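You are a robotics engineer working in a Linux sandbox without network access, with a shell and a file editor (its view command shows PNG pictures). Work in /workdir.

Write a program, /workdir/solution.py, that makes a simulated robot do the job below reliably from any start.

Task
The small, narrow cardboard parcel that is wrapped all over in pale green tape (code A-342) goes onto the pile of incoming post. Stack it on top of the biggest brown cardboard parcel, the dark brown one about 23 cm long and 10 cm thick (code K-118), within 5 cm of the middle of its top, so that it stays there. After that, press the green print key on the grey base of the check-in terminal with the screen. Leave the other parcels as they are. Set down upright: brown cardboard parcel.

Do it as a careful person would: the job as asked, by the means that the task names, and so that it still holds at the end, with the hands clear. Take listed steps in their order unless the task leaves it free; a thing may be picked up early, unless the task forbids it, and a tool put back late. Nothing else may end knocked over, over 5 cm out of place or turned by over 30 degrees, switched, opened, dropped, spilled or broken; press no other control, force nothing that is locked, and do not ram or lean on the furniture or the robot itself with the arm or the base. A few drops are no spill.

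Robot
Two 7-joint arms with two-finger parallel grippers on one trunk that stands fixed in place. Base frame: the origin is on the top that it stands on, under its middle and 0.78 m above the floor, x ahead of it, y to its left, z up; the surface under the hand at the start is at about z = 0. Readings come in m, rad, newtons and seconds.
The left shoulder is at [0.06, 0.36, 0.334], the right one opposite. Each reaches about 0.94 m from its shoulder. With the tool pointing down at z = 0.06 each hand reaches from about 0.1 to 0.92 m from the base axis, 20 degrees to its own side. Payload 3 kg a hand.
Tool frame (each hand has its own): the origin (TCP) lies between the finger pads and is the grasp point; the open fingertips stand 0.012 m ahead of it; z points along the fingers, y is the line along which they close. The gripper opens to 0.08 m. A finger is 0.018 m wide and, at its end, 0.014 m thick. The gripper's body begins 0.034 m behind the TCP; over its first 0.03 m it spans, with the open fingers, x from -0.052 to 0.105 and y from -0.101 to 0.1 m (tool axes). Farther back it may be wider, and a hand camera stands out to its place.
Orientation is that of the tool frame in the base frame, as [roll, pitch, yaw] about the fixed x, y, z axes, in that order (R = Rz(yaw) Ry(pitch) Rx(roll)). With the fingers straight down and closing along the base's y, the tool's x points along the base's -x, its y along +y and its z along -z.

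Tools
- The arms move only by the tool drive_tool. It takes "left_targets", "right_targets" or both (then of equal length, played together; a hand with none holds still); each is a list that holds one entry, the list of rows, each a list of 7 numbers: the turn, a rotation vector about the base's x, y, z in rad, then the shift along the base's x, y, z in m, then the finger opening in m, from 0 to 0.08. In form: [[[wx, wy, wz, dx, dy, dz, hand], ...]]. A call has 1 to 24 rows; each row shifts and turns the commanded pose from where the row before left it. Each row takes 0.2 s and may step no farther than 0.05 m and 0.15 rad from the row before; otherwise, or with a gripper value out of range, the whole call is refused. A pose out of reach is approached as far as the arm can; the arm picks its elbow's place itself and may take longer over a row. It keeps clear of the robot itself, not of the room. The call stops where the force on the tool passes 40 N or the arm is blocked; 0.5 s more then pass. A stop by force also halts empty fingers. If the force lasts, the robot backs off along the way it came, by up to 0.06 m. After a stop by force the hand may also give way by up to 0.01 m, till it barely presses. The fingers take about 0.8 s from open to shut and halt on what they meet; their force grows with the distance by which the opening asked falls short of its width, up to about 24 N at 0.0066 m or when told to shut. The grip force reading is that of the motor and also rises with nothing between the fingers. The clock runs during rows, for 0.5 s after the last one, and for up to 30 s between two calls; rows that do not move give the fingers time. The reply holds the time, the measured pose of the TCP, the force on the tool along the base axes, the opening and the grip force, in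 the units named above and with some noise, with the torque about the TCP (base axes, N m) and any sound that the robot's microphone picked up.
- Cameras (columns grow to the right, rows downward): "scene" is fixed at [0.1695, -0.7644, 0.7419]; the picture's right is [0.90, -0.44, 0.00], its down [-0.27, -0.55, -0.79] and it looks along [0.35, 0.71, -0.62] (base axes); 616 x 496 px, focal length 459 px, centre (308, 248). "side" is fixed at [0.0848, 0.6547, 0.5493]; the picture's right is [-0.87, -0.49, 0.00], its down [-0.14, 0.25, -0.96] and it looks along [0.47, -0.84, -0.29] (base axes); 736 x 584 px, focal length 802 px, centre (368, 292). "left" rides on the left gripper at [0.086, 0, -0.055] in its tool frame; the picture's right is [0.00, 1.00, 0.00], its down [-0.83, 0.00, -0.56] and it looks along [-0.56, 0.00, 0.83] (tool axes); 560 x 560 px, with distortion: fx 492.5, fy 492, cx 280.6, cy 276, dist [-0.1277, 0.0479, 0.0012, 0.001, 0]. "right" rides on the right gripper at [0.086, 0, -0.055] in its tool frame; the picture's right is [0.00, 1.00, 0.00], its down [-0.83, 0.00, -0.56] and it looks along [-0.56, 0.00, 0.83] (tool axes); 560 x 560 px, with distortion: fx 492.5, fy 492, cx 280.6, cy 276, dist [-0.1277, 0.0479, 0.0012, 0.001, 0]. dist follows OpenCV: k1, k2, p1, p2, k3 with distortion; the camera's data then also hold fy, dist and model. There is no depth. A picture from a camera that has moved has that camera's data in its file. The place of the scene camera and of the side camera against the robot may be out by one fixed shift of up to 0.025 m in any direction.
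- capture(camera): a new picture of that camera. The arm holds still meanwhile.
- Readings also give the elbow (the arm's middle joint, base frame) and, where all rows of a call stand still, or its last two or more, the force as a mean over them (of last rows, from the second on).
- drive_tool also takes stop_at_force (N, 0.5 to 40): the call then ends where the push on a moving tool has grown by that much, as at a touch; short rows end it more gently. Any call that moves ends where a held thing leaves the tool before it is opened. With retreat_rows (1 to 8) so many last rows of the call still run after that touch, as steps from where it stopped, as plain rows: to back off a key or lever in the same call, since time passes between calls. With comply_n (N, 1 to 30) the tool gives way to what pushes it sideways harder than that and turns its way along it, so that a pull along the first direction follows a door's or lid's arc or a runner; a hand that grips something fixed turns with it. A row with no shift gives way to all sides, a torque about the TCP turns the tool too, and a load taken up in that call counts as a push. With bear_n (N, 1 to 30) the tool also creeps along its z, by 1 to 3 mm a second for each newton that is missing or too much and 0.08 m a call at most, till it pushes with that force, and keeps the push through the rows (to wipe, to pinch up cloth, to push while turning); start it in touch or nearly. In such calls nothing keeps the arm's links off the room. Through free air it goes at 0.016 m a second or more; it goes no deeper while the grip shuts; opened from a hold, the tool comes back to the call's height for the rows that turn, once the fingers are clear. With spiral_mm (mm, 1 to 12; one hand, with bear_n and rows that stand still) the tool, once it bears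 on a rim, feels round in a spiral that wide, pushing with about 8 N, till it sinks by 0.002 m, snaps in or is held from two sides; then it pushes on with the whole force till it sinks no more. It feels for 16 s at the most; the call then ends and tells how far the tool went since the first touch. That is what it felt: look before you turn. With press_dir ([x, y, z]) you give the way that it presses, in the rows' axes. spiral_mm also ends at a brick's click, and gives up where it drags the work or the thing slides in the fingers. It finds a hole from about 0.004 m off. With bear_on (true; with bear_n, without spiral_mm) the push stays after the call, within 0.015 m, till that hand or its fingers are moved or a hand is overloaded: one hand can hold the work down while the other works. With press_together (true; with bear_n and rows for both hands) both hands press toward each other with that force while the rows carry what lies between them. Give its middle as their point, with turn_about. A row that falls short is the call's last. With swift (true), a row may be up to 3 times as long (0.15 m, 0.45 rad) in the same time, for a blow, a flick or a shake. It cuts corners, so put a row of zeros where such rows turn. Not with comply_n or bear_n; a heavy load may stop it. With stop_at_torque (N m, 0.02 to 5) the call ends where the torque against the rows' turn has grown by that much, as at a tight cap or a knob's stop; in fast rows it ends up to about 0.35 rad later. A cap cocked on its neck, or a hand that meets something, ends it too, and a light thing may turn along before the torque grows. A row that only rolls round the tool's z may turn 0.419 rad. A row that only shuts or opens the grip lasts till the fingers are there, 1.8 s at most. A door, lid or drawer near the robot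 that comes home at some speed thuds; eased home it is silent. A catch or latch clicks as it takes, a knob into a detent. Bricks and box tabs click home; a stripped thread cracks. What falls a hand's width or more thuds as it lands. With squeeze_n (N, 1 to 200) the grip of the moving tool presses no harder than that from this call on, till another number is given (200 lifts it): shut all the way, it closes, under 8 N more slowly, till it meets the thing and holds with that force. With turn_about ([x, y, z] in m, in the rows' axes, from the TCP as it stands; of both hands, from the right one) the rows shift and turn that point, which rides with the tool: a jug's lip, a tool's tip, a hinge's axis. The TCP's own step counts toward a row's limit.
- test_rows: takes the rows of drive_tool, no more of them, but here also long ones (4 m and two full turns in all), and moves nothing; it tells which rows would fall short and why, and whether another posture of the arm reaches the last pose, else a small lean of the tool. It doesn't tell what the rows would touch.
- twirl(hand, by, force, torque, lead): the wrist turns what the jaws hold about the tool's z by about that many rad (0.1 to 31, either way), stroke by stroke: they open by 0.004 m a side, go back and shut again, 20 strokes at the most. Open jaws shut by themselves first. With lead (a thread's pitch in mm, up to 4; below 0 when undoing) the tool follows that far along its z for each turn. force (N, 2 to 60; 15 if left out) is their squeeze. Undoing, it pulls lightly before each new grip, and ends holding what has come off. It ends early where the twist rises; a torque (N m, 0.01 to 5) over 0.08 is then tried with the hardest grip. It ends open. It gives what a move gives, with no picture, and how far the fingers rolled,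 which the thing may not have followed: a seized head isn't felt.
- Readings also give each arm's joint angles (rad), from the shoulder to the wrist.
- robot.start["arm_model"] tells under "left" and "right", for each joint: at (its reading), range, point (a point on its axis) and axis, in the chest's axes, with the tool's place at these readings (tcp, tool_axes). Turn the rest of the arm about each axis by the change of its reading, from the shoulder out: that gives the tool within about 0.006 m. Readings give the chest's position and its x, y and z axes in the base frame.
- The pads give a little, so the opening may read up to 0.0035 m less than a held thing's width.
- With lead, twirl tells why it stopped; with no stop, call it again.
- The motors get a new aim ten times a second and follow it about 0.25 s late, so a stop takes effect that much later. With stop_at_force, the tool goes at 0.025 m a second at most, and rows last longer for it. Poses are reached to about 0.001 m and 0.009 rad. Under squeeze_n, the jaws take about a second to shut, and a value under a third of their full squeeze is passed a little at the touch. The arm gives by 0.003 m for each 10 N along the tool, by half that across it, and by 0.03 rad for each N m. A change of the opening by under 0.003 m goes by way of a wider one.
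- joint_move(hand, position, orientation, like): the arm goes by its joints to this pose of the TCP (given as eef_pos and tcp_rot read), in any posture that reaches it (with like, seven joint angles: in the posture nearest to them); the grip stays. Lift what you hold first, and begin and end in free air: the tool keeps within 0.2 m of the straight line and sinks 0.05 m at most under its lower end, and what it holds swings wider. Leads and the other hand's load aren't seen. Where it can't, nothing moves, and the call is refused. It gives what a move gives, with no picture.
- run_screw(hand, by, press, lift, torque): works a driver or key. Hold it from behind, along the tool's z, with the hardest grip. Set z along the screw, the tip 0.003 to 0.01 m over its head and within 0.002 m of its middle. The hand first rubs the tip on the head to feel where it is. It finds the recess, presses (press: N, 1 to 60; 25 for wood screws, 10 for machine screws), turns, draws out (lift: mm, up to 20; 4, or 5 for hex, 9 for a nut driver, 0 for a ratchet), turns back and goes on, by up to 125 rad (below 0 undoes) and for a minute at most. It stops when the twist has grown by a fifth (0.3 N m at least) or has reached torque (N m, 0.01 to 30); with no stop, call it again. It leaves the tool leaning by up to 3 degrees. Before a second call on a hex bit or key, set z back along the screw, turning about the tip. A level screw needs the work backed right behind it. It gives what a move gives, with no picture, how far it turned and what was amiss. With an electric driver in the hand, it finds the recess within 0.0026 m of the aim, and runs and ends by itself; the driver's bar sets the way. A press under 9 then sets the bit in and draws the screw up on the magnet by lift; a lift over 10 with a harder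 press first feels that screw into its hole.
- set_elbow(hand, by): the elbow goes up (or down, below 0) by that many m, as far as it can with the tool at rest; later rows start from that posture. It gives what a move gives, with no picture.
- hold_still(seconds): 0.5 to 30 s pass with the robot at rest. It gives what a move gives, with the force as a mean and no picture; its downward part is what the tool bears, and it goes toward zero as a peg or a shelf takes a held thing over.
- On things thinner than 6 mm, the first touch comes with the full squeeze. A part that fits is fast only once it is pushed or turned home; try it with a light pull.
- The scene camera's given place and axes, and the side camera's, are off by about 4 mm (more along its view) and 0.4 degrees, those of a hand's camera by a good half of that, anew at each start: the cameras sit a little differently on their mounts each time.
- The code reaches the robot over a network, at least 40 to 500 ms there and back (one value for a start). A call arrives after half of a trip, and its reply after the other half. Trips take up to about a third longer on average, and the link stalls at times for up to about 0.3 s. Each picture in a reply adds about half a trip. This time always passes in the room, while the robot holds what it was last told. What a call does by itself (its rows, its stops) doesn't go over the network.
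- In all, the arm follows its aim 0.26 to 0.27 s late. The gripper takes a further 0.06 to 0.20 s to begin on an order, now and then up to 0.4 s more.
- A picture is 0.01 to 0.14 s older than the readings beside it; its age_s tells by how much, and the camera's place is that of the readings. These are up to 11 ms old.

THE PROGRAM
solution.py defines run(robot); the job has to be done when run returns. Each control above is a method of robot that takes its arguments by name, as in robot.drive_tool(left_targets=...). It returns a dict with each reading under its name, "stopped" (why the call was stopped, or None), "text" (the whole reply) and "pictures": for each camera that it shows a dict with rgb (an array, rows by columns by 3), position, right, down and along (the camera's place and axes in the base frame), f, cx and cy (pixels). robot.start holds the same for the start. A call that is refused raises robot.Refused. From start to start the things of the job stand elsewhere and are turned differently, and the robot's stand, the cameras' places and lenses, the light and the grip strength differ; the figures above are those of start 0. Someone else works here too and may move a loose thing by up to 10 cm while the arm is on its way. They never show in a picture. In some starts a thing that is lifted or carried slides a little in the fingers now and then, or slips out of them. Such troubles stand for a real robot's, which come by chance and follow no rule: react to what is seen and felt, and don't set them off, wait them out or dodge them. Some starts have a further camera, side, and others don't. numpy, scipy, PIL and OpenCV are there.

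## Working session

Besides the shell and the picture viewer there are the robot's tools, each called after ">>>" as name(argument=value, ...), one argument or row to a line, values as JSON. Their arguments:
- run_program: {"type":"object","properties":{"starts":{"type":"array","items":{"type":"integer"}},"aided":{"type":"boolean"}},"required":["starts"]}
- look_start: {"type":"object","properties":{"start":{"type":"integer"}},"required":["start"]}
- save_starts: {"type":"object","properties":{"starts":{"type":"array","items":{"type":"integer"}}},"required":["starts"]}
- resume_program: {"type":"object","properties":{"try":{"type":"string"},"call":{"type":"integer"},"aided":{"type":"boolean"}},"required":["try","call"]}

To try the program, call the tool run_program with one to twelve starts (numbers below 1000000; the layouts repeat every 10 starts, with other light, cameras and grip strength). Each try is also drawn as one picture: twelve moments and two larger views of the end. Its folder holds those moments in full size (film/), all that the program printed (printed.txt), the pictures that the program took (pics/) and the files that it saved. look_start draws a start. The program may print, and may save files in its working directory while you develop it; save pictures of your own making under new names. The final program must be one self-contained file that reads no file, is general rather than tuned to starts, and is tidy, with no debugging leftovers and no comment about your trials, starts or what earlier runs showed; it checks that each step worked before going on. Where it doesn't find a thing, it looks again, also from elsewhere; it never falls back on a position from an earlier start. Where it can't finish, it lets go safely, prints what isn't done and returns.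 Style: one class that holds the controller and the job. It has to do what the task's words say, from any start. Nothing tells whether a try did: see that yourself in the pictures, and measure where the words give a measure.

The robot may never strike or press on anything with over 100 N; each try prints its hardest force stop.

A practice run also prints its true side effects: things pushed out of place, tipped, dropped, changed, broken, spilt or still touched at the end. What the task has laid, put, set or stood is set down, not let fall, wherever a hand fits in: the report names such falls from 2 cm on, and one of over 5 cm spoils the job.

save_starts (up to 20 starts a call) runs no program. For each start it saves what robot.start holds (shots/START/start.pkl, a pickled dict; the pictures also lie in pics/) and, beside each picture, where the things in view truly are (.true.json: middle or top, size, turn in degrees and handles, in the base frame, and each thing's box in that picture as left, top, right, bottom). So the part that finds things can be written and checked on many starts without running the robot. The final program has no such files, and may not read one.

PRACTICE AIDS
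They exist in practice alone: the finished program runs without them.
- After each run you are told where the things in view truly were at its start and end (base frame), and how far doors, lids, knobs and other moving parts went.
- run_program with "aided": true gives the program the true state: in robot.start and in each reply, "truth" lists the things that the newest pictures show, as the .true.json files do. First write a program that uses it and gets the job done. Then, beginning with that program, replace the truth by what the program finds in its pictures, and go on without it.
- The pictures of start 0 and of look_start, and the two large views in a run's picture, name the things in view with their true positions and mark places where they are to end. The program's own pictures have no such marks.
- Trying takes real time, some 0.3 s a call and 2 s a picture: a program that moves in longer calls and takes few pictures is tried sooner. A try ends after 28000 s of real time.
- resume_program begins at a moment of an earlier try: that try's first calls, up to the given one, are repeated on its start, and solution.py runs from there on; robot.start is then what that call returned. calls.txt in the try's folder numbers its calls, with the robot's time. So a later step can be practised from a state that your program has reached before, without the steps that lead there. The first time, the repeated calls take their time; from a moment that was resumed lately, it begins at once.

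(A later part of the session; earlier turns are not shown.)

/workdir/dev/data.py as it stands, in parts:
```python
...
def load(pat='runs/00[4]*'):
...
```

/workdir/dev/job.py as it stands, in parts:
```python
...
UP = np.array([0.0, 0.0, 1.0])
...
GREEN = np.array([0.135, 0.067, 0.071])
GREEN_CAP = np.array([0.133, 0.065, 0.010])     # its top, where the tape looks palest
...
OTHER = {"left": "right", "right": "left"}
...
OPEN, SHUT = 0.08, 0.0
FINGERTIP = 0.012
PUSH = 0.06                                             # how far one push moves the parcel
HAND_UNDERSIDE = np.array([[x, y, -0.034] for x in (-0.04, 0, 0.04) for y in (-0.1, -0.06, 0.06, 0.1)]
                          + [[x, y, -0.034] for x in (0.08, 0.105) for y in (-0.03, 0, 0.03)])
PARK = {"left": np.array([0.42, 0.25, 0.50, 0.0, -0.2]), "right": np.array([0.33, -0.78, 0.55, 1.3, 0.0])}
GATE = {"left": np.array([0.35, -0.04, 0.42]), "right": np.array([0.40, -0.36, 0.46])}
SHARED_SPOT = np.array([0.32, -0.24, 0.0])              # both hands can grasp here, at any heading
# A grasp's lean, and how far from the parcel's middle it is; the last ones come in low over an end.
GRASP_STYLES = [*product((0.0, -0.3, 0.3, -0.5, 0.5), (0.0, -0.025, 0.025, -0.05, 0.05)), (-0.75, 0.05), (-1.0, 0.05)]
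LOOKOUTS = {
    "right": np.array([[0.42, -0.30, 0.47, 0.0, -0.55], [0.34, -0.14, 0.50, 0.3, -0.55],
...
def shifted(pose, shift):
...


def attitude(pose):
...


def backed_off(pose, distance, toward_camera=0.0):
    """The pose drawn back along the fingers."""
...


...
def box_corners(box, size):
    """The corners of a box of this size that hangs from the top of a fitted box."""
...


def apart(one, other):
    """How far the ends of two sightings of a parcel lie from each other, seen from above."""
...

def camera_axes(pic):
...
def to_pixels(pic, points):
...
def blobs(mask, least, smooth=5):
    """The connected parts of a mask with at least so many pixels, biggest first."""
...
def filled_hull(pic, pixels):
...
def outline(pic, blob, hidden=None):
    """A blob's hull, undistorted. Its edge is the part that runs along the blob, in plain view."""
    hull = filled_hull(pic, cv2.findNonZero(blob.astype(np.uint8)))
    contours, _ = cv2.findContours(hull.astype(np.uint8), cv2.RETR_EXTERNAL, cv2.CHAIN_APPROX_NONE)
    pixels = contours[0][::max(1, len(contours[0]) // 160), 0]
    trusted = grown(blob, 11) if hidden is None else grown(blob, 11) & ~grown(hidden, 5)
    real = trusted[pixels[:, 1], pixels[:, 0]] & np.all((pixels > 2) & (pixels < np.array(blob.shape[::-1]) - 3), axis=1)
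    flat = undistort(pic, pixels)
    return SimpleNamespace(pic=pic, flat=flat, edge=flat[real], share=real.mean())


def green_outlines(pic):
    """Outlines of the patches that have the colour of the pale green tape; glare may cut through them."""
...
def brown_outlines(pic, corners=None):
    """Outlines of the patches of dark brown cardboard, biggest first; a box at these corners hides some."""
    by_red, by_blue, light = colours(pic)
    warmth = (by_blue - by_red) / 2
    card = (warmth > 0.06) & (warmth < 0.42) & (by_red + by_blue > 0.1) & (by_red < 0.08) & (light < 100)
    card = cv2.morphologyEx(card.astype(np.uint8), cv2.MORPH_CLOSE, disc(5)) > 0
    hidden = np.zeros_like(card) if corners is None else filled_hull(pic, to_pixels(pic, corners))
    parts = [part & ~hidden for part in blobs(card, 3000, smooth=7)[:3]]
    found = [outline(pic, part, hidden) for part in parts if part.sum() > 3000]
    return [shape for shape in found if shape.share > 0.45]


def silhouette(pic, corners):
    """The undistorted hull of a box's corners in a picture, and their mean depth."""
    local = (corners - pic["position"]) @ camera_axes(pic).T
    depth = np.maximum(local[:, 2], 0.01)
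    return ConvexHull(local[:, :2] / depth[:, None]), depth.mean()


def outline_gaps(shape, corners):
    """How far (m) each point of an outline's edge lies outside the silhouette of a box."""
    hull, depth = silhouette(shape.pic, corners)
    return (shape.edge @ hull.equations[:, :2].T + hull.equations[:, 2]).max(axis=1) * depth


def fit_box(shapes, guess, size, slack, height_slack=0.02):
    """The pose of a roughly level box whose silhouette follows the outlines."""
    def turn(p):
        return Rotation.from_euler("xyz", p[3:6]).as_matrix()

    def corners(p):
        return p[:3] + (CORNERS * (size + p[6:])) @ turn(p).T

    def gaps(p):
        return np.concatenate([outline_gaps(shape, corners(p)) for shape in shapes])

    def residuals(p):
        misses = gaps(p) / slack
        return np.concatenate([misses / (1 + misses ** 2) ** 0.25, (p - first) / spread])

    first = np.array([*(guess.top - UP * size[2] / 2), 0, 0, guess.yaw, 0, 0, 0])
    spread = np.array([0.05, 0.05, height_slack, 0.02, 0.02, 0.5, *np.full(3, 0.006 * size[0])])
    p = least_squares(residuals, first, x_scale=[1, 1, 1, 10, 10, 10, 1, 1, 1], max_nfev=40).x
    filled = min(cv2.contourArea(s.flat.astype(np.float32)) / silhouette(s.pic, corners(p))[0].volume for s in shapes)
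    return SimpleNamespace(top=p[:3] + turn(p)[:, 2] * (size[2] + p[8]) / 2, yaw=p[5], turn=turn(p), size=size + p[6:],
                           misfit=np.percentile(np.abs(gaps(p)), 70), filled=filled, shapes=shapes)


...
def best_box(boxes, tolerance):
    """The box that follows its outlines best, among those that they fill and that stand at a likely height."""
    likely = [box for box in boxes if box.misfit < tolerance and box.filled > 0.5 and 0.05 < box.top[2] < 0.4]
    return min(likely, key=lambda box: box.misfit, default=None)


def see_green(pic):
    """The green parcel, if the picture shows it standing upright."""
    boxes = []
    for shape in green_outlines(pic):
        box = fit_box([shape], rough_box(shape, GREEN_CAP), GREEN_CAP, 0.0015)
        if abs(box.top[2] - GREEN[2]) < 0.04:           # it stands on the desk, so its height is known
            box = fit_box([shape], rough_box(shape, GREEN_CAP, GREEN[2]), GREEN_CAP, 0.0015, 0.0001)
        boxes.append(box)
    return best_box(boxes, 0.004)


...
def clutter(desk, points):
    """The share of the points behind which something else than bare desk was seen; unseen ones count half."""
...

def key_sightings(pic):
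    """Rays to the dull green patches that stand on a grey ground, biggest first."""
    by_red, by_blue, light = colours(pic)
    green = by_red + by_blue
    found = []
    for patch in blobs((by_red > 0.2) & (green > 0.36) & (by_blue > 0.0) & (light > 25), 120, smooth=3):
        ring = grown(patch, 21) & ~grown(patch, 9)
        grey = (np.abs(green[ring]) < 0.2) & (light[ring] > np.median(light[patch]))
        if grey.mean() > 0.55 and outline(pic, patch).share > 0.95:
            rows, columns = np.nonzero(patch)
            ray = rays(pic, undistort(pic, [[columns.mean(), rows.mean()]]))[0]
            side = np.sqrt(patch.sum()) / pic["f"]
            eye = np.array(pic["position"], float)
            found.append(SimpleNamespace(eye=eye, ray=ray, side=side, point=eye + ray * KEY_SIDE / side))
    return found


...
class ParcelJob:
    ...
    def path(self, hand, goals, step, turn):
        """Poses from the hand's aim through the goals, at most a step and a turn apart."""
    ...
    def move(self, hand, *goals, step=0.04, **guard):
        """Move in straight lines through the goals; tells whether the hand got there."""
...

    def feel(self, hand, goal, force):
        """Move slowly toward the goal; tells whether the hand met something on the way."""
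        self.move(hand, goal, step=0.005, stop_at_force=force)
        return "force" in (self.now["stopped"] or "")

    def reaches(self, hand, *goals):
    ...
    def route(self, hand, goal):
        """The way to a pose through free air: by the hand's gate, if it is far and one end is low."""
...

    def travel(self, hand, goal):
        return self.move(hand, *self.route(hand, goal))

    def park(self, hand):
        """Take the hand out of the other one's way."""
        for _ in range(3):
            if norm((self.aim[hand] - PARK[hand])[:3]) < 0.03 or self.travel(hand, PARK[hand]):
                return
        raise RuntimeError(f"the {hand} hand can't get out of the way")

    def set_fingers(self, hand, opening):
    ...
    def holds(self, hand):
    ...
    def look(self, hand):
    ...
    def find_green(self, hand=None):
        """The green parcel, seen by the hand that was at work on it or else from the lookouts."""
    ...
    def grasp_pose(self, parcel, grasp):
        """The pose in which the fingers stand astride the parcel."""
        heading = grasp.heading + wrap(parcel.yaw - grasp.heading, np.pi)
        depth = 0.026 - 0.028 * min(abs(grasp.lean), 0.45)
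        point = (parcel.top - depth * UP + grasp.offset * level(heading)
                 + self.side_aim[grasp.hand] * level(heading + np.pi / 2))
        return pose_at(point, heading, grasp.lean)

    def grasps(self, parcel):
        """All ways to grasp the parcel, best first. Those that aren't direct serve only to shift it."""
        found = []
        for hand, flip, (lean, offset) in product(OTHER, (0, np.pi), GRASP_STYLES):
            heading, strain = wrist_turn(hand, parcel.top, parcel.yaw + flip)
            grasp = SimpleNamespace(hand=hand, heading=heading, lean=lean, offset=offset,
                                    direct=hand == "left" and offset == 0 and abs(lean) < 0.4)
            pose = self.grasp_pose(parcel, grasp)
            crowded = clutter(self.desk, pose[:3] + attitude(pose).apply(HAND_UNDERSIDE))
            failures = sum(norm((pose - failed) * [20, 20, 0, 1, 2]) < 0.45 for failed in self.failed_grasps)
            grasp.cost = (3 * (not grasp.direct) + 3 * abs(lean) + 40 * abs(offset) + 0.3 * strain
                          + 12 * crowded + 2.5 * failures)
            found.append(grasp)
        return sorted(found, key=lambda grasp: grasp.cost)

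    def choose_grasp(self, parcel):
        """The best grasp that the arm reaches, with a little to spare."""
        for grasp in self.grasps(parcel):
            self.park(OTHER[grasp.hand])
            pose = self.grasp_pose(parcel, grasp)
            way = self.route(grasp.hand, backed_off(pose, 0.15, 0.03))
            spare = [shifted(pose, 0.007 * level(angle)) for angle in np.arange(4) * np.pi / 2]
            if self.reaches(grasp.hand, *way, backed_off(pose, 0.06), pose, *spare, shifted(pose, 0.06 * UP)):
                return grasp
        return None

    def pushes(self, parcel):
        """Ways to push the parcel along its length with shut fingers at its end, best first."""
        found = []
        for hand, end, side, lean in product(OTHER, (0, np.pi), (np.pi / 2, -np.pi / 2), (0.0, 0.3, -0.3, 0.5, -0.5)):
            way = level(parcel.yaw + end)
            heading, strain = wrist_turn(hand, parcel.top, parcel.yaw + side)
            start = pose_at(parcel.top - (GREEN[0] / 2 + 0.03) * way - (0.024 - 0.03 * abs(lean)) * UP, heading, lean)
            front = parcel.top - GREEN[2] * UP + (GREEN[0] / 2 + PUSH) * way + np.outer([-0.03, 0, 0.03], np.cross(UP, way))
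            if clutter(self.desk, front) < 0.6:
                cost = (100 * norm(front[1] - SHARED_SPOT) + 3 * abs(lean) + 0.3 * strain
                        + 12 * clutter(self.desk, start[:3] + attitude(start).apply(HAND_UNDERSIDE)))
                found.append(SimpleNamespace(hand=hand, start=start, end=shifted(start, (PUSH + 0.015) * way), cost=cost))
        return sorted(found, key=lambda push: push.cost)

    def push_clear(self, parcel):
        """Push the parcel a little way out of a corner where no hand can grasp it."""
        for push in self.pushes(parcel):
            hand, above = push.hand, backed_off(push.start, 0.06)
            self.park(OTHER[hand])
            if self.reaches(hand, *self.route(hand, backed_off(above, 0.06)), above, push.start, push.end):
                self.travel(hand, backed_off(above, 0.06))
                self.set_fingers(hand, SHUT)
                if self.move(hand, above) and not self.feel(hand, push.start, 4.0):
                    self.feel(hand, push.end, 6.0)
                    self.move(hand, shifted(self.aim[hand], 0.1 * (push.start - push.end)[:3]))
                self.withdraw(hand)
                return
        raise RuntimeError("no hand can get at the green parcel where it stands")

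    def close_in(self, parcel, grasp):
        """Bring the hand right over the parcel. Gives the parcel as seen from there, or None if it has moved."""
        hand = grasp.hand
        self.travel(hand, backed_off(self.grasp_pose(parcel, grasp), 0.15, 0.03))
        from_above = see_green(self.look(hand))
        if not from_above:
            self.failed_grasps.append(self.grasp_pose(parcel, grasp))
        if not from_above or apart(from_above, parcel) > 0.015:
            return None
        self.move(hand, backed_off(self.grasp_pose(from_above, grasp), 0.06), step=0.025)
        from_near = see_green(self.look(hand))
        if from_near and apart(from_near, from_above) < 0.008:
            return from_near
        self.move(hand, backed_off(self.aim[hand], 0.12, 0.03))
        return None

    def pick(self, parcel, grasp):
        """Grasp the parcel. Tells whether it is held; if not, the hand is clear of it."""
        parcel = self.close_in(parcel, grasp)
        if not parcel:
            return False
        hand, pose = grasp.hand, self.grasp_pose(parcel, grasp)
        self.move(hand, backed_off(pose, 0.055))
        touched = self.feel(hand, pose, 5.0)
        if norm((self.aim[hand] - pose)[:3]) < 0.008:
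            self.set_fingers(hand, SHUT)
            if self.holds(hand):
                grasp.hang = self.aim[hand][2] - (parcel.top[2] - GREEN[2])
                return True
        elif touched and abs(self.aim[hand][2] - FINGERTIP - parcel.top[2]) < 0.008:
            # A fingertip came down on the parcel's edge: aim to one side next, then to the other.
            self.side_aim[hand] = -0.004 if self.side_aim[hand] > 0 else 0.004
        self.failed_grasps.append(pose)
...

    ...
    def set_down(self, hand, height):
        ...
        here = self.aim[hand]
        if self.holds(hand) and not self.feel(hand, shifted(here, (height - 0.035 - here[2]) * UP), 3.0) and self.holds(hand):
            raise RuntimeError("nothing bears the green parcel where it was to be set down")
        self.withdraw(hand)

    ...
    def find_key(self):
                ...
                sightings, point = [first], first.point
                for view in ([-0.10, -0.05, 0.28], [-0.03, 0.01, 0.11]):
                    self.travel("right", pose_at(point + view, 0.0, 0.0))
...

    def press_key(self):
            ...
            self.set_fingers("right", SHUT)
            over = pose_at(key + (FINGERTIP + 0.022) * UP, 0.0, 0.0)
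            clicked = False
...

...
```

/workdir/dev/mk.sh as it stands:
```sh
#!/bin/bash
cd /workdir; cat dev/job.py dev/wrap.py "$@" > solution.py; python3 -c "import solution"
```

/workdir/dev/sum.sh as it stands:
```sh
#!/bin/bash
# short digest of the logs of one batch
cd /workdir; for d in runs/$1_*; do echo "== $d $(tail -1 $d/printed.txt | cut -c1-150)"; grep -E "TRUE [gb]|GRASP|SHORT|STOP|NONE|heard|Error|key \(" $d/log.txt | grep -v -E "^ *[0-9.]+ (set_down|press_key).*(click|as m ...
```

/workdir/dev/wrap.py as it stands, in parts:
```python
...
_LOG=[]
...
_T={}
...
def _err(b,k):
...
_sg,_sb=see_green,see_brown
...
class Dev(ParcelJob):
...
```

>>> run_program(
  starts=[1,9],
  aided=true,
)

```text
start 1: the program ran to its end; ended at 181 s after 105 calls; force stops 0; side effects: none; picture: runs/013_start1/film.png
truly, at the start (base frame, m): cardboard parcel middle [0.234, -0.271, 0.036], turned -159.0 degrees; cardboard parcel middle [0.607, 0.227, 0.196], turned -105.0 degrees; print key middle [0.532, -0.145, 0.049], slid to -0.0 (shut 0.0, open 0.003); large padded mailer middle [0.584, 0.254, 0.122], turned -95.0 degrees; padded mailer middle [0.609, 0.222, 0.118], turned -95.0 degrees; mode dial middle [0.548, -0.262, 0.054], turned to -40.0 degrees (shut -40.0, open 40.0); undo key middle [0.532, -0.192, 0.049], slid to -0.0 (shut 0.0, open 0.003); cardboard parcel middle [0.702, 0.115, 0.056], turned -86.0 degrees; terminal power switch middle [0.536, -0.08, 0.048], turned to 12.0 degrees (shut -12.0, open 12.0); scanner plug middle [0.635, -0.085, 0.069], turned -90.0 degrees; parcel terminal plug middle [0.77, -0.38, 0.16], turned -90.0 degrees; dark mailing bag middle [0.52, 0.306, 0.087], turned -74.0 degrees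; feed key middle [0.555, -0.5, 0.08], slid to -0.0 (shut 0.0, open 0.003); printer lid middle [0.639, -0.47, 0.085], turned to -0.0 degrees (shut 0.0, open 105.0); cardboard parcel middle [0.589, 0.306, 0.035], turned -76.0 degrees
truly, at the end (base frame, m): cardboard parcel middle [0.604, 0.221, 0.273], turned 165.0 degrees; cardboard parcel middle [0.607, 0.227, 0.196], turned -105.0 degrees; print key middle [0.532, -0.145, 0.049], slid to -0.0 (shut 0.0, open 0.003); large padded mailer middle [0.584, 0.254, 0.122], turned -95.0 degrees; padded mailer middle [0.609, 0.222, 0.118], turned -95.0 degrees; mode dial middle [0.548, -0.262, 0.054], turned to -40.0 degrees (shut -40.0, open 40.0); dark mailing bag middle [0.52, 0.306, 0.087], turned -74.0 degrees; undo key middle [0.532, -0.192, 0.049], slid to -0.0 (shut 0.0, open 0.003)
truly, parts that move: print key slides from 0 (shut) to 3 (open) mm: -0 at the start, -0 to 3 on the way, -0 at the end; mode dial turns from -40 (shut) to 40 (open) degrees: -40 at the start, -40 to -40 on the way, -40 at the end; undo key slides from 0 (shut) to 3 (open) mm: -0 at the start, -0 to -0 on the way, -0 at the end; terminal power switch turns from -12 (shut) to 12 (open) degrees: 12 at the start, 12 to 12 on the way, 12 at the end; feed key slides from 0 (shut) to 3 (open) mm: -0 at the start, -0 to -0 on the way, -0 at the end; printer lid turns from 0 (shut) to 105 (open) degrees: -0 at the start, -0 to -0 on the way, -0 at the end
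Done: the green parcel stands on the brown one and the print key was pressed.

start 9: the program ran to its end; ended at 157 s after 98 calls; force stops 0; side effects: none; picture: runs/013_start9/film.png
truly, at the start (base frame, m): cardboard parcel middle [0.296, -0.291, 0.036], turned -124.0 degrees; cardboard parcel middle [0.607, 0.227, 0.196], turned -105.0 degrees; print key middle [0.532, -0.145, 0.049], slid to -0.0 (shut 0.0, open 0.003); large padded mailer middle [0.584, 0.254, 0.122], turned -95.0 degrees; padded mailer middle [0.609, 0.222, 0.118], turned -95.0 degrees; dark mailing bag middle [0.52, 0.306, 0.087], turned -74.0 degrees; parcel terminal plug middle [0.77, -0.38, 0.16], turned -90.0 degrees
truly, at the end (base frame, m): cardboard parcel middle [0.602, 0.225, 0.274], turned 165.0 degrees; cardboard parcel middle [0.607, 0.227, 0.196], turned -105.0 degrees; print key middle [0.532, -0.145, 0.049], slid to -0.0 (shut 0.0, open 0.003); large padded mailer middle [0.584, 0.254, 0.122], turned -95.0 degrees; padded mailer middle [0.609, 0.222, 0.118], turned -95.0 degrees; mode dial middle [0.548, -0.262, 0.054], turned to -40.0 degrees (shut -40.0, open 40.0); dark mailing bag middle [0.52, 0.306, 0.087], turned -74.0 degrees; undo key middle [0.532, -0.192, 0.049], slid to -0.0 (shut 0.0, open 0.003)
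truly, parts that move: print key slides from 0 (shut) to 3 (open) mm: -0 at the start, -0 to 3 on the way, -0 at the end; mode dial turns from -40 (shut) to 40 (open) degrees: -40 at the start, -40 to -40 on the way, -40 at the end; undo key slides from 0 (shut) to 3 (open) mm: -0 at the start, -0 to -0 on the way, -0 at the end; feed key slides from 0 (shut) to 3 (open) mm: -0 at the start, -0 to -0 on the way, -0 at the end; printer lid turns from 0 (shut) to 105 (open) degrees: -0 at the start, -0 to -0 on the way, -0 at the end; terminal power switch turns from -12 (shut) to 12 (open) degrees: 12 at the start, 12 to 12 on the way, 12 at the end; parcel scale tare button slides from 0 (shut) to 2 (open) mm: -0 at the start, -0 to -0 on the way, -0 at the end
Done: the green parcel stands on the brown one and the print key was pressed.
```

```bash
cd /workdir && dev/sum.sh 013; grep -h push_clear runs/013*/log.txt | cut -c1-120
```

```text
== runs/013_start1 Done: the green parcel stands on the brown one and the print key was pressed.
  TRUE g [0.234, -0.271, 0.036] -159.0 0
  TRUE b [0.607, 0.227, 0.196] -105.0 3
  TRUE g [0.234, -0.345, 0.036] -159.0 0
  GRASP {'right', -1.21, -0.75, 0.05, 0.0, 7.64} tests 2
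  SHORT of (0.338 -0.287 0.023 -1.213 -0.750) at (0.338 -0.288 0.058 -1.209 -0.750) 
  TRUE g [0.319, -0.238, 0.036] -160.0 0
  GRASP {'right', 1.93, -1.0, 0.05, 0.0, 8.45} tests 2
  SHORT of (0.302 -0.193 0.023 1.935 -1.000) at (0.303 -0.192 0.059 1.935 -1.000) 
  TRUE g [0.323, -0.242, 0.036] -158.0 0
  GRASP {'left', -1.19, 0.5, 0.05, 0.0, 6.51} tests 1
  see_green NONE
  GRASP {'left', -1.18, -0.3, 0.0, 1.0, 0.91} tests 1
  TRUE g [0.605, 0.225, 0.314] 165.0 0
  SHORT of (0.604 0.226 0.260 -1.835 -0.300) at (0.605 0.223 0.294 -1.837 -0.307) 
  TRUE g [0.604, 0.221, 0.273] 165.0 3
  see_brown NONE
  measure_brown NONE
  key (0.531 -0.144 0.051) ERR (-1.2 0.6 -3.2)
== runs/013_start9 Done: the green parcel stands on the brown one and the print key was pressed.
  TRUE g [0.296, -0.291, 0.036] -124.0 0
  TRUE b [0.607, 0.227, 0.196] -105.0 3
 22.6 push_clear r 15 (0.323 -0.309 0.048) w 0.0001 STOP  15 (right hand): force
  SHORT of (0.316 -0.304 0.047 0.986 0.000) at (0.323 -0.309 0.048 0.985 0.000) 
  SHORT of (0.312 -0.339 0.208 0.985 0.000) at (0.316 -0.332 0.193 0.985 0.002) ["right hand out of reach, approached as far as the arm can: row 2 (ro
  TRUE g [0.242, -0.255, 0.036] -123.0 0
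  GRASP {'right', -0.58, -0.75, 0.05, 0.0, 7.58} tests 2
  SHORT of (0.362 -0.267 0.023 -0.574 -0.750) at (0.364 -0.267 0.079 -0.575 -0.753) 
  TRUE g [0.323, -0.24, 0.036] -124.0 0
  GRASP {'right', -0.57, -1.0, 0.05, 0.0, 8.3} tests 2
 72.6 close_in r 4 (0.455 -0.328 0.173) w 0.0800 STOP  4 (right hand): the arm was blocked (forearm on something outside)
  SHORT of (0.458 -0.327 0.164 -0.574 -1.000) at (0.455 -0.328 0.173 -0.544 -0.970) 
 73.9 close_in r 5 (0.452 -0.326 0.169) w 0.0800 STOP  2 (right hand): the arm was blocked (forearm on something outside)
  SHORT of (0.407 -0.295 0.090 -0.573 -1.000) at (0.452 -0.326 0.169 -0.544 -0.967) 
 75.3 pick r 3 (0.452 -0.325 0.166) w 0.0800 STOP  2 (right hand): the arm was blocked (forearm on something outside)
  SHORT of (0.404 -0.292 0.087 -0.571 -1.000) at (0.452 -0.325 0.166 -0.545 -0.962) 
 76.6 pick r 20 (0.446 -0.321 0.160) w 0.0800 STOP  4 (right hand): the arm was blocked (forearm on something outside)
  SHORT of (0.365 -0.267 0.057 -0.571 -1.000) at (0.446 -0.321 0.160 -0.550 -0.962) 
 77.5 withdraw r 3 (0.445 -0.321 0.161) w 0.0800 STOP  2 (right hand): the arm was blocked (forearm on something outside)
  SHORT of (0.474 -0.338 0.183 -0.550 -0.962) at (0.445 -0.321 0.161 -0.550 -0.964) 
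 78.5 withdraw r 4 (0.445 -0.321 0.161) w 0.0800 STOP  2 (right hand): the arm was blocked (forearm on something outside)
  SHORT of (0.487 -0.347 0.195 -0.550 -0.964) at (0.445 -0.321 0.161 -0.549 -0.967) 
 79.4 withdraw r 2 (0.445 -0.322 0.163) w 0.0800 STOP  2 (right hand): the arm was blocked
  SHORT of (0.473 -0.338 0.220 -0.549 -0.967) at (0.445 -0.322 0.163 -0.549 -0.970) 
  GRASP {'left', -0.58, 0.5, 0.05, 0.0, 6.67} tests 1
  see_green NONE
  GRASP {'left', -0.58, -0.3, 0.0, 1.0, 1.08} tests 1
  TRUE g [0.604, 0.228, 0.308] 165.0 0
  TRUE g [0.602, 0.225, 0.274] 165.0 3
  see_brown NONE
  see_brown NONE
  measure_brown NONE
  key (0.536 -0.144 0.044) ERR (3.6 0.9 -9.8)
 16.8 push_clear l 20 (0.270 -0.117 0.286) w 0.0801 F (0.7 -0.2 -0.6) T (0.00 -0.01 -0.04) q (0.7 -0.0 0.4 2.2 0.0 0.9 -
 18.7 push_clear l 6 (0.194 -0.180 0.170) w 0.0801 F (-0.3 0.1 0.8) T (-0.03 0.00 -0.01) q (0.8 0.3 0.5 2.2 -0.2 0.7 -1.
 21.5 push_clear l 2 (0.196 -0.180 0.108) w 0.0000 F (-0.3 0.6 -0.3) T (0.03 -0.02 0.02) q (0.9 0.4 0.5 2.2 -0.3 0.6 -1.
 24.6 push_clear l 12 (0.194 -0.181 0.046) w 0.0000 F (-0.3 0.2 0.8) T (-0.02 -0.02 0.00) q (0.9 0.6 0.3 2.2 -0.4 0.5 -1
 28.5 push_clear l 16 (0.222 -0.252 0.047) w 0.0000 F (-0.3 0.5 -0.4) T (0.02 0.03 -0.01) q (1.0 0.7 0.4 1.9 -0.4 0.6 -1
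 29.4 push_clear l 1 (0.219 -0.244 0.048) w 0.0000 F (0.6 -0.2 -0.4) T (-0.01 0.02 0.02) q (1.0 0.7 0.4 1.9 -0.4 0.6 -1.
 13.1 push_clear r 15 (0.379 -0.347 0.167) w 0.0798 F (0.1 -1.0 0.5) T (-0.01 -0.01 -0.02) q (0.3 -0.4 -0.3 3.0 -0.2 0.6
 15.9 push_clear r 2 (0.378 -0.347 0.107) w 0.0001 F (0.2 0.1 0.0) T (-0.02 -0.01 0.00) q (0.3 -0.1 -0.3 3.0 -0.1 0.3 -0
 18.9 push_clear r 12 (0.377 -0.346 0.047) w 0.0001 F (-0.2 0.0 -0.3) T (0.01 0.00 0.02) q (0.2 0.2 -0.1 2.9 0.3 0.1 -1.
 22.6 push_clear r 15 (0.323 -0.309 0.048) w 0.0001 F (-0.7 -0.4 -0.2) T (0.00 0.00 -0.03) q (0.4 0.1 0.0 3.0 0.8 -0.0 -
 23.5 push_clear r 1 (0.329 -0.313 0.048) w 0.0001 F (-0.3 -0.2 0.2) T (-0.03 -0.02 -0.03) q (0.4 0.1 -0.0 3.0 0.7 0.0 -
```

```bash
cd /workdir && python3 - <<'E'
s=open('dev/job.py').read()
def rep(a,b):
    global s
    assert s.count(a)==1,(s.count(a),a); s=s.replace(a,b)
rep('''# A grasp's lean, and how far from the parcel's middle it is; the last ones come in low over an end.
GRASP_STYLES = [*product((0.0, -0.3, 0.3, -0.5, 0.5), (0.0, -0.025, 0.025, -0.05, 0.05)), (-0.75, 0.05), (-1.0, 0.05)]
''','''LEANS = (0.0, -0.3, 0.3, -0.5, 0.5)
OFFSETS = (0.0, -0.025, 0.025, -0.05, 0.05)             # of a grasp, from the parcel's middle
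''')
rep("for hand, flip, (lean, offset) in product(OTHER, (0, np.pi), GRASP_STYLES):","for hand, flip, lean, offset in product(OTHER, (0, np.pi), LEANS, OFFSETS):")
rep("(np.pi / 2, -np.pi / 2), (0.0, 0.3, -0.3, 0.5, -0.5)):","(np.pi / 2, -np.pi / 2), LEANS):")
rep("0.028 * min(abs(grasp.lean), 0.45)","0.026 * abs(grasp.lean)")
rep('''HAND_UNDERSIDE = np.array([[x, y, -0.034] for x in (-0.04, 0, 0.04) for y in (-0.1, -0.06, 0.06, 0.1)]
                          + [[x, y, -0.034] for x in (0.08, 0.105) for y in (-0.03, 0, 0.03)])
''','''HAND_POINTS = np.array([*product((-0.04, 0, 0.04), (-0.1, -0.06, 0.06, 0.1), [-0.034]),      # in the tool frame: palm,
                        *product((0.08, 0.105), (-0.03, 0, 0.03), [-0.034]),                 # camera
                        *product((-0.07, 0.07), (-0.07, 0.07), [-0.38])])                    # and wrist, on its way in
''')
rep('''def key_sightings(pic):''','''def crowding(desk, pose):
    """How much of a hand in this pose is over something else than bare desk."""
    return clutter(desk, np.minimum(pose[:3] + attitude(pose).apply(HAND_POINTS), [np.inf, np.inf, 0.1]))


def key_sightings(pic):''')
rep('''            crowded = clutter(self.desk, pose[:3] + attitude(pose).apply(HAND_UNDERSIDE))
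''','')
rep("12 * crowded","14 * crowding(self.desk, pose)")
rep('''                cost = (100 * norm(front[1] - SHARED_SPOT) + 3 * abs(lean) + 0.3 * strain
                        + 12 * clutter(self.desk, start[:3] + attitude(start).apply(HAND_UNDERSIDE)))
''','''                cost = 100 * norm(front[1] - SHARED_SPOT) + 3 * abs(lean) + 0.3 * strain + 14 * crowding(self.desk, start)
''')
rep('''    def travel(self, hand, goal):
        return self.move(hand, *self.route(hand, goal))
''','''    def travel(self, hand, goal):
        """Go to a pose through free air. If the arm meets something, it goes back the way it came."""
        for stop in self.route(hand, goal):
            came_from = self.aim[hand]
            if not self.move(hand, stop):
                if self.now["stopped"]:
                    self.move(hand, came_from, step=0.02)
                return False
        return True
''')
rep('''    def feel(self, hand, goal, force):''','''    def feel(self, hand, goal, force, step=0.005):''')
rep("self.move(hand, goal, step=0.005, stop_at_force=force)","self.move(hand, goal, step=step, stop_at_force=force)")
rep('''        if self.holds(hand) and not self.feel(hand, shifted(here, (height - 0.035 - here[2]) * UP), 3.0) and self.holds(hand):
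            raise RuntimeError("nothing bears the green parcel where it was to be set down")
''','''        if self.holds(hand):
            bears = self.feel(hand, shifted(here, (height - 0.035 - here[2]) * UP), 6.0, step=0.003)
            if self.holds(hand) and not bears:
                raise RuntimeError("nothing bears the green parcel where it was to be set down")
''')
a=s.index('    def close_in(self'); b=s.index('    def pick(self')
s=s[:a]+'''    def close_in(self, parcel, grasp):
        """Bring the hand right over the parcel, looking twice. Gives the parcel as last seen, or None."""
        hand = grasp.hand
        for stand_off, tolerance in ((HOVER, 0.015), (NEAR, 0.008)):
            came_from, pose = self.aim[hand], self.grasp_pose(parcel, grasp)
            seen = see_green(self.look(hand), parcel) if self.travel(hand, backed_off(pose, *stand_off)) else None
            if not seen:
                self.failed_grasps.append(pose)
            if not seen or apart(seen, parcel) > tolerance:
                if stand_off == NEAR:
                    self.travel(hand, came_from)
                return None
            parcel = seen
        return parcel

'''+s[b:]
rep('''PUSH = 0.06''','''HOVER, NEAR = (0.15, 0.03), (0.06, 0.0)                 # where a hand looks from: back from a grasp, and toward its camera
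PUSH = 0.06''')
rep("backed_off(pose, 0.15, 0.03))\n            spare","backed_off(pose, *HOVER))\n            spare")
rep("*way, backed_off(pose, 0.06), pose,","*way, backed_off(pose, *NEAR), pose,")
rep('''        self.move(hand, backed_off(pose, 0.055))
        touched = self.feel(hand, pose, 5.0)
''','''        touched = self.move(hand, backed_off(pose, 0.055)) and self.feel(hand, pose, 5.0)
''')
rep('''                self.travel(hand, backed_off(above, 0.06))
                self.set_fingers(hand, SHUT)
                if self.move(hand, above)''','''                if not self.travel(hand, backed_off(above, 0.06)):
                    continue
                self.set_fingers(hand, SHUT)
                if self.move(hand, above)''')
rep('''def see_green(pic):
    """The green parcel, if the picture shows it standing upright."""
    boxes = []
    for shape in green_outlines(pic):
''','''def see_green(pic, before=None):
    """The green parcel, if the picture shows it standing upright; before is where it was last seen."""
    shapes = green_outlines(pic)
    if before:
        box = best_box([fit_box([shape], before, GREEN_CAP, 0.0015, 0.0001) for shape in shapes], 0.003)
        if box:
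            return box
    boxes = []
    for shape in shapes:
''')
rep("    filled = min(cv2.contourArea(s.flat.astype(np.float32)) / silhouette(s.pic, corners(p))[0].volume for s in shapes)\n",
    "    filled = min(s.area / (filled_hull(s.pic, to_pixels(s.pic, corners(p))).sum() + 1) for s in shapes)\n")
rep("edge=flat[real], share=real.mean())","edge=flat[real], share=real.mean(), area=hull.sum())")
rep('''def silhouette(pic, corners):
    """The undistorted hull of a box's corners in a picture, and their mean depth."""
    local = (corners - pic["position"]) @ camera_axes(pic).T
    depth = np.maximum(local[:, 2], 0.01)
    return ConvexHull(local[:, :2] / depth[:, None]), depth.mean()


''','')
rep('''    hull, depth = silhouette(shape.pic, corners)
    return (shape.edge @ hull.equations[:, :2].T + hull.equations[:, 2]).max(axis=1) * depth
''','''    local = (corners - shape.pic["position"]) @ camera_axes(shape.pic).T
    depth = np.maximum(local[:, 2], 0.01)
    sides = ConvexHull(local[:, :2] / depth[:, None]).equations
    return (shape.edge @ sides[:, :2].T + sides[:, 2]).max(axis=1) * depth.mean()
''')
rep("box.filled > 0.5","box.filled > 0.6")
rep("for part in blobs(card, 3000, smooth=7)[:3]]","for part in blobs(card | hidden, 3000, smooth=7)[:3]]")
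rep("for view in ([-0.10, -0.05, 0.28], [-0.03, 0.01, 0.11]):","for view in ([-0.10, -0.05, 0.28], [-0.04, -0.05, 0.13], [-0.04, 0.04, 0.13]):")
rep("(FINGERTIP + 0.022) * UP","(FINGERTIP + 0.025) * UP")
open('dev/job.py','w').write(s)
E
cat > dev/styles.py <<'E'

def run(robot):
    _LOG.clear(); _T.clear(); Dev.shots=[]; j=Dev(robot); j.park('left'); p=j.find_green(); out=[]
    hand='left' if robot.start['left_eef_pos'][0]>.59 else 'right'
    j.park(OTHER[hand])
    G=[g for g in j.grasps(p) if g.hand==hand and g.offset in(0,-.05,.05) and g.lean in(0,-.5,.5,.3)]; h0=G[0].heading
    for g in sorted([g for g in G if abs(g.heading-h0)<.1],key=lambda g:(g.lean,g.offset)):
        pose=j.grasp_pose(p,g)
        if not j.reaches(hand,*j.route(hand,backed_off(pose,*HOVER)),backed_off(pose,*NEAR)): out.append('lean %.1f off %.2f unreachable'%(g.lean,g.offset)); continue
        for so in(HOVER,NEAR):
            j.travel(hand,backed_off(j.grasp_pose(p,g),*so)); b=see_green(j.look(hand),p)
            out.append('%s lean %4.1f off %5.2f %.2f #%d '%(hand[0],g.lean,g.offset,so[0],len(j.shots)-1)+_err(b,'g')[24:])
            if b and apart(b,p)>.02: p=b
        j.travel(hand,backed_off(pose,*HOVER))
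    open('cover.txt','w').write('\n'.join(out)+'\n'); _pk.dump(Dev.shots,open('shots.pkl','wb'))
E
dev/mk.sh dev/styles.py; python3 - <<'E'
import sys; sys.path.insert(0,'/workdir/dev'); sys.path.insert(0,'/workdir')
from data import *; import solution as S; from solution import *
D=[s for s in load('runs/01[03]*') if s['tag']=='view_pile' and s['i']>3]
for s in D:
    S._T['b']=s['b']; g=S._sg(s['pic']); b=SimpleNamespace(top=np.array(s['b']['centre'])+UP*.042,yaw=-.26)
    print(s['run'],S._err(S._sb(s['pic'],box_corners(g,GREEN+.01),b),'b'))
E
```

```text
010_start0 (0.603 0.174 0.238) -15 misfit 2.2 fill 0.99 ERR along -3.5 lat -3.6 z 0.2 yaw 0.2
010_start0 (0.603 0.174 0.237) -15 misfit 1.1 fill 0.83 ERR along -3.5 lat -3.8 z -0.8 yaw -0.0
010_start1 (0.604 0.226 0.240) -15 misfit 1.0 fill 1.03 ERR along -2.6 lat -1.6 z 2.3 yaw -0.4
010_start1 (0.605 0.227 0.240) -15 misfit 0.8 fill 1.01 ERR along -2.2 lat -0.5 z 1.6 yaw -0.4
010_start2 (0.603 0.228 0.240) -15 misfit 1.0 fill 1.01 ERR along -4.0 lat 0.4 z 1.8 yaw 0.8
010_start2 (0.603 0.230 0.239) -15 misfit 0.8 fill 1.01 ERR along -4.7 lat 1.4 z 0.9 yaw 0.6
010_start7 (0.605 0.227 0.240) -15 misfit 1.1 fill 1.02 ERR along -1.9 lat -0.6 z 1.9 yaw 0.1
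010_start7 (0.605 0.229 0.239) -15 misfit 0.9 fill 1.02 ERR along -2.5 lat 1.1 z 1.4 yaw 0.0
013_start1 (0.603 0.223 0.241) -17 misfit 2.3 fill 1.10 ERR along -2.9 lat -5.2 z 3.2 yaw -2.4
013_start1 (0.605 0.225 0.240) -16 misfit 1.1 fill 1.00 ERR along -1.9 lat -2.2 z 2.4 yaw -0.6
013_start9 (0.602 0.226 0.240) -15 misfit 1.0 fill 0.97 ERR along -4.9 lat -2.1 z 1.9 yaw 0.2
013_start9 (0.601 0.227 0.239) -15 misfit 0.9 fill 1.00 ERR along -5.5 lat -1.5 z 1.3 yaw 0.2
```

>>> run_program(
  starts=[4,6],
  aided=true,
)

```text
start 4: the program ran to its end; ended at 61 s after 67 calls; force stops 0; side effects: none; picture: runs/014_start4/film.png
truly, at the start (base frame, m): cardboard parcel middle [0.34, -0.271, 0.036], turned -141.0 degrees; cardboard parcel middle [0.607, 0.227, 0.196], turned -105.0 degrees; print key middle [0.532, -0.145, 0.049], slid to -0.0 (shut 0.0, open 0.003); large padded mailer middle [0.584, 0.254, 0.122], turned -95.0 degrees; padded mailer middle [0.609, 0.222, 0.118], turned -95.0 degrees; mode dial middle [0.548, -0.262, 0.054], turned to -40.0 degrees (shut -40.0, open 40.0); undo key middle [0.532, -0.192, 0.049], slid to -0.0 (shut 0.0, open 0.003)
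truly, at the end (base frame, m): cardboard parcel middle [0.34, -0.271, 0.036], turned -141.0 degrees; cardboard parcel middle [0.607, 0.227, 0.196], turned -105.0 degrees; print key middle [0.532, -0.145, 0.049], slid to -0.0 (shut 0.0, open 0.003); undo key middle [0.532, -0.192, 0.049], slid to -0.0 (shut 0.0, open 0.003); mode dial middle [0.548, -0.262, 0.054], turned to -40.0 degrees (shut -40.0, open 40.0); terminal power switch middle [0.536, -0.08, 0.048], turned to 12.0 degrees (shut -12.0, open 12.0); scanner cord middle [0.33, 0.025, 0.01]; feed key middle [0.555, -0.5, 0.08], slid to -0.0 (shut 0.0, open 0.003); scanner plug middle [0.635, -0.085, 0.069], turned -90.0 degrees; label printer middle [0.61, -0.47, 0.039], turned -90.0 degrees; parcel scale middle [0.345, -0.64, 0.19], turned -90.0 degrees; printer lid middle [0.639, -0.47, 0.085], turned to -0.0 degrees (shut 0.0, open 105.0)
truly, parts that move: print key slides from 0 (shut) to 3 (open) mm: -0 at the start, -0 to -0 on the way, -0 at the end; mode dial turns from -40 (shut) to 40 (open) degrees: -40 at the start, -40 to -40 on the way, -40 at the end; undo key slides from 0 (shut) to 3 (open) mm: -0 at the start, -0 to -0 on the way, -0 at the end; terminal power switch turns from -12 (shut) to 12 (open) degrees: 12 at the start, 12 to 12 on the way, 12 at the end; feed key slides from 0 (shut) to 3 (open) mm: -0 at the start, -0 to -0 on the way, -0 at the end; printer lid turns from 0 (shut) to 105 (open) degrees: -0 at the start, -0 to -0 on the way, -0 at the end

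start 6: the program ran to its end; ended at 64 s after 76 calls; force stops 0; side effects: none; picture: runs/014_start6/film.png
truly, at the start (base frame, m): cardboard parcel middle [0.324, -0.219, 0.036], turned 9.0 degrees; cardboard parcel middle [0.607, 0.227, 0.196], turned -105.0 degrees; print key middle [0.532, -0.145, 0.049], slid to -0.0 (shut 0.0, open 0.003); large padded mailer middle [0.584, 0.254, 0.122], turned -95.0 degrees; padded mailer middle [0.609, 0.222, 0.118], turned -95.0 degrees; dark mailing bag middle [0.52, 0.306, 0.087], turned -74.0 degrees; parcel terminal plug middle [0.77, -0.38, 0.16], turned -90.0 degrees; mode dial middle [0.548, -0.262, 0.054], turned to -40.0 degrees (shut -40.0, open 40.0)
truly, at the end (base frame, m): cardboard parcel middle [0.324, -0.219, 0.036], turned 9.0 degrees; cardboard parcel middle [0.607, 0.227, 0.196], turned -105.0 degrees; print key middle [0.532, -0.145, 0.049], slid to -0.0 (shut 0.0, open 0.003); mode dial middle [0.548, -0.262, 0.054], turned to -40.0 degrees (shut -40.0, open 40.0); undo key middle [0.532, -0.192, 0.049], slid to -0.0 (shut 0.0, open 0.003); terminal power switch middle [0.536, -0.08, 0.048], turned to 12.0 degrees (shut -12.0, open 12.0); scanner cord middle [0.33, 0.025, 0.01]; label printer middle [0.61, -0.47, 0.039], turned -90.0 degrees; scanner plug middle [0.635, -0.085, 0.069], turned -90.0 degrees; printer lid middle [0.639, -0.47, 0.085], turned to -0.0 degrees (shut 0.0, open 105.0); large padded mailer middle [0.584, 0.254, 0.122], turned -95.0 degrees; padded mailer middle [0.609, 0.222, 0.118], turned -95.0 degrees; dark mailing bag middle [0.52, 0.306, 0.087], turned -74.0 degrees; parcel terminal cord middle [0.733, -0.366, 0.04]; parcel terminal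 plug middle [0.77, -0.38, 0.16], turned -90.0 degrees
truly, parts that move: print key slides from 0 (shut) to 3 (open) mm: -0 at the start, -0 to -0 on the way, -0 at the end; mode dial turns from -40 (shut) to 40 (open) degrees: -40 at the start, -40 to -40 on the way, -40 at the end; undo key slides from 0 (shut) to 3 (open) mm: -0 at the start, -0 to -0 on the way, -0 at the end; feed key slides from 0 (shut) to 3 (open) mm: -0 at the start, -0 to -0 on the way, -0 at the end; terminal power switch turns from -12 (shut) to 12 (open) degrees: 12 at the start, 12 to 12 on the way, 12 at the end; printer lid turns from 0 (shut) to 105 (open) degrees: -0 at the start, -0 to -0 on the way, -0 at the end
```

```bash
cd /workdir && cat runs/014*/cover.txt | sed 's/misfit/m/; s/ERR along/al/'
```

```text
l lean -0.5 off -0.05 0.15 #1  m 0.8 fill 0.99 al -1.7 lat 2.4 z -0.4 yaw 0.9
l lean -0.5 off -0.05 0.06 #2  m 0.4 fill 1.01 al -1.3 lat 2.5 z -0.3 yaw 0.9
lean -0.5 off 0.00 unreachable
lean -0.5 off 0.05 unreachable
l lean  0.0 off -0.05 0.15 #3  m 0.8 fill 0.99 al -4.3 lat 2.6 z -0.3 yaw 0.9
l lean  0.0 off -0.05 0.06 #4  m 0.8 fill 0.99 al -6.2 lat 2.3 z -0.7 yaw 0.8
l lean  0.0 off  0.00 0.15 #5  m 0.9 fill 1.00 al -1.9 lat 2.8 z -0.4 yaw 0.9
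l lean  0.0 off  0.00 0.06 #6  m 1.1 fill 1.00 al -1.0 lat 2.2 z -0.9 yaw 0.6
l lean  0.0 off  0.05 0.15 #7  m 0.7 fill 1.00 al -1.9 lat 2.9 z -0.3 yaw 0.8
l lean  0.0 off  0.05 0.06 #8  m 0.6 fill 0.98 al -3.2 lat 2.4 z -0.3 yaw 0.5
l lean  0.3 off -0.05 0.15 #9  m 0.8 fill 0.99 al -7.6 lat 2.7 z -0.3 yaw 0.9
l lean  0.3 off -0.05 0.06 #10  m 0.8 fill 0.98 al -9.5 lat 2.1 z -0.7 yaw 1.1
l lean  0.3 off  0.00 0.15 #11  m 0.8 fill 0.99 al -4.6 lat 2.6 z -0.3 yaw 1.0
l lean  0.3 off  0.00 0.06 #12  m 0.8 fill 1.00 al -4.3 lat 2.0 z -0.8 yaw 0.9
l lean  0.3 off  0.05 0.15 #13  m 0.8 fill 1.00 al -3.8 lat 2.8 z -0.3 yaw 1.2
l lean  0.3 off  0.05 0.06 #14  m 0.5 fill 0.96 al -6.3 lat 2.8 z -0.4 yaw 0.6
l lean  0.5 off -0.05 0.15 #15  m 0.7 fill 0.99 al -10.7 lat 2.5 z -0.3 yaw 1.1
l lean  0.5 off -0.05 0.06 #16  m 0.9 fill 0.96 al -12.8 lat 2.2 z -0.7 yaw 0.8
l lean  0.5 off  0.00 0.15 #17  m 0.8 fill 0.98 al -7.0 lat 2.7 z -0.3 yaw 1.0
l lean  0.5 off  0.00 0.06 #18  m 1.0 fill 0.98 al -7.0 lat 2.1 z -1.0 yaw 0.8
l lean  0.5 off  0.05 0.15 #19  m 0.9 fill 1.04 al -1.1 lat 2.8 z -0.4 yaw 1.2
l lean  0.5 off  0.05 0.06 #20  m 0.4 fill 0.97 al -8.9 lat 2.5 z -0.3 yaw 0.3
r lean -0.5 off -0.05 0.15 #1 m 0.8 fill 0.99 al -1.1 lat -1.8 z -0.4 yaw 0.2
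r lean -0.5 off -0.05 0.06 #2 m 0.5 fill 1.01 al -1.3 lat -1.4 z -0.3 yaw 0.2
r lean -0.5 off  0.00 0.15 #3 m 0.8 fill 0.99 al -0.3 lat -2.0 z -0.5 yaw 0.2
r lean -0.5 off  0.00 0.06 #4 m 0.8 fill 1.00 al -0.4 lat -1.5 z -0.7 yaw 0.2
r lean -0.5 off  0.05 0.15 #5 m 0.8 fill 1.00 al -0.2 lat -2.2 z -0.4 yaw 0.3
r lean -0.5 off  0.05 0.06 #6 m 0.9 fill 1.00 al -0.5 lat -1.6 z -0.4 yaw 0.3
r lean  0.0 off -0.05 0.15 #7 m 0.8 fill 1.00 al -4.2 lat -2.4 z -0.3 yaw 0.2
r lean  0.0 off -0.05 0.06 #8 m 0.6 fill 1.00 al -4.9 lat -1.7 z -0.2 yaw 0.4
r lean  0.0 off  0.00 0.15 #9 m 0.7 fill 1.00 al -1.7 lat -1.9 z -0.3 yaw 0.2
r lean  0.0 off  0.00 0.06 #10 m 0.8 fill 1.01 al -1.9 lat -1.6 z -0.6 yaw 0.1
r lean  0.0 off  0.05 0.15 #11 m 0.7 fill 0.99 al -1.5 lat -1.9 z -0.3 yaw 0.4
r lean  0.0 off  0.05 0.06 #12 m 0.6 fill 1.00 al -3.4 lat -1.3 z -0.3 yaw -0.2
r lean  0.3 off -0.05 0.15 #13 m 1.0 fill 1.01 al -0.0 lat -2.7 z -0.5 yaw -0.0
r lean  0.3 off -0.05 0.06 #14  m 0.9 fill 0.98 al -8.7 lat -1.7 z -0.4 yaw 0.7
r lean  0.3 off  0.00 0.15 #15 m 0.8 fill 1.00 al -4.5 lat -2.1 z -0.3 yaw 0.4
r lean  0.3 off  0.00 0.06 #16 m 0.8 fill 1.00 al -5.2 lat -1.9 z -0.5 yaw 0.2
r lean  0.3 off  0.05 0.15 #17 m 0.9 fill 1.02 al -0.5 lat -2.0 z -0.5 yaw 0.4
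r lean  0.3 off  0.05 0.06 #18 m 0.5 fill 0.99 al -6.5 lat -1.3 z -0.2 yaw -0.0
r lean  0.5 off -0.05 0.15 #19  m 0.9 fill 0.98 al -7.8 lat -2.0 z -0.2 yaw 0.9
r lean  0.5 off -0.05 0.06 #20  m 1.2 fill 0.98 al 10.2 lat -2.2 z -0.9 yaw 1.3
r lean  0.5 off  0.00 0.15 #21  m 0.8 fill 1.00 al -6.2 lat -2.0 z -0.2 yaw 0.7
r lean  0.5 off  0.00 0.06 #22  m 1.1 fill 0.98 al -6.8 lat -1.7 z -0.3 yaw 0.6
r lean  0.5 off  0.05 0.15 #23 m 0.7 fill 1.00 al -4.5 lat -1.8 z -0.3 yaw 0.4
r lean  0.5 off  0.05 0.06 #24  m 0.6 fill 0.99 al -11.5 lat -1.1 z -0.1 yaw 0.7
```

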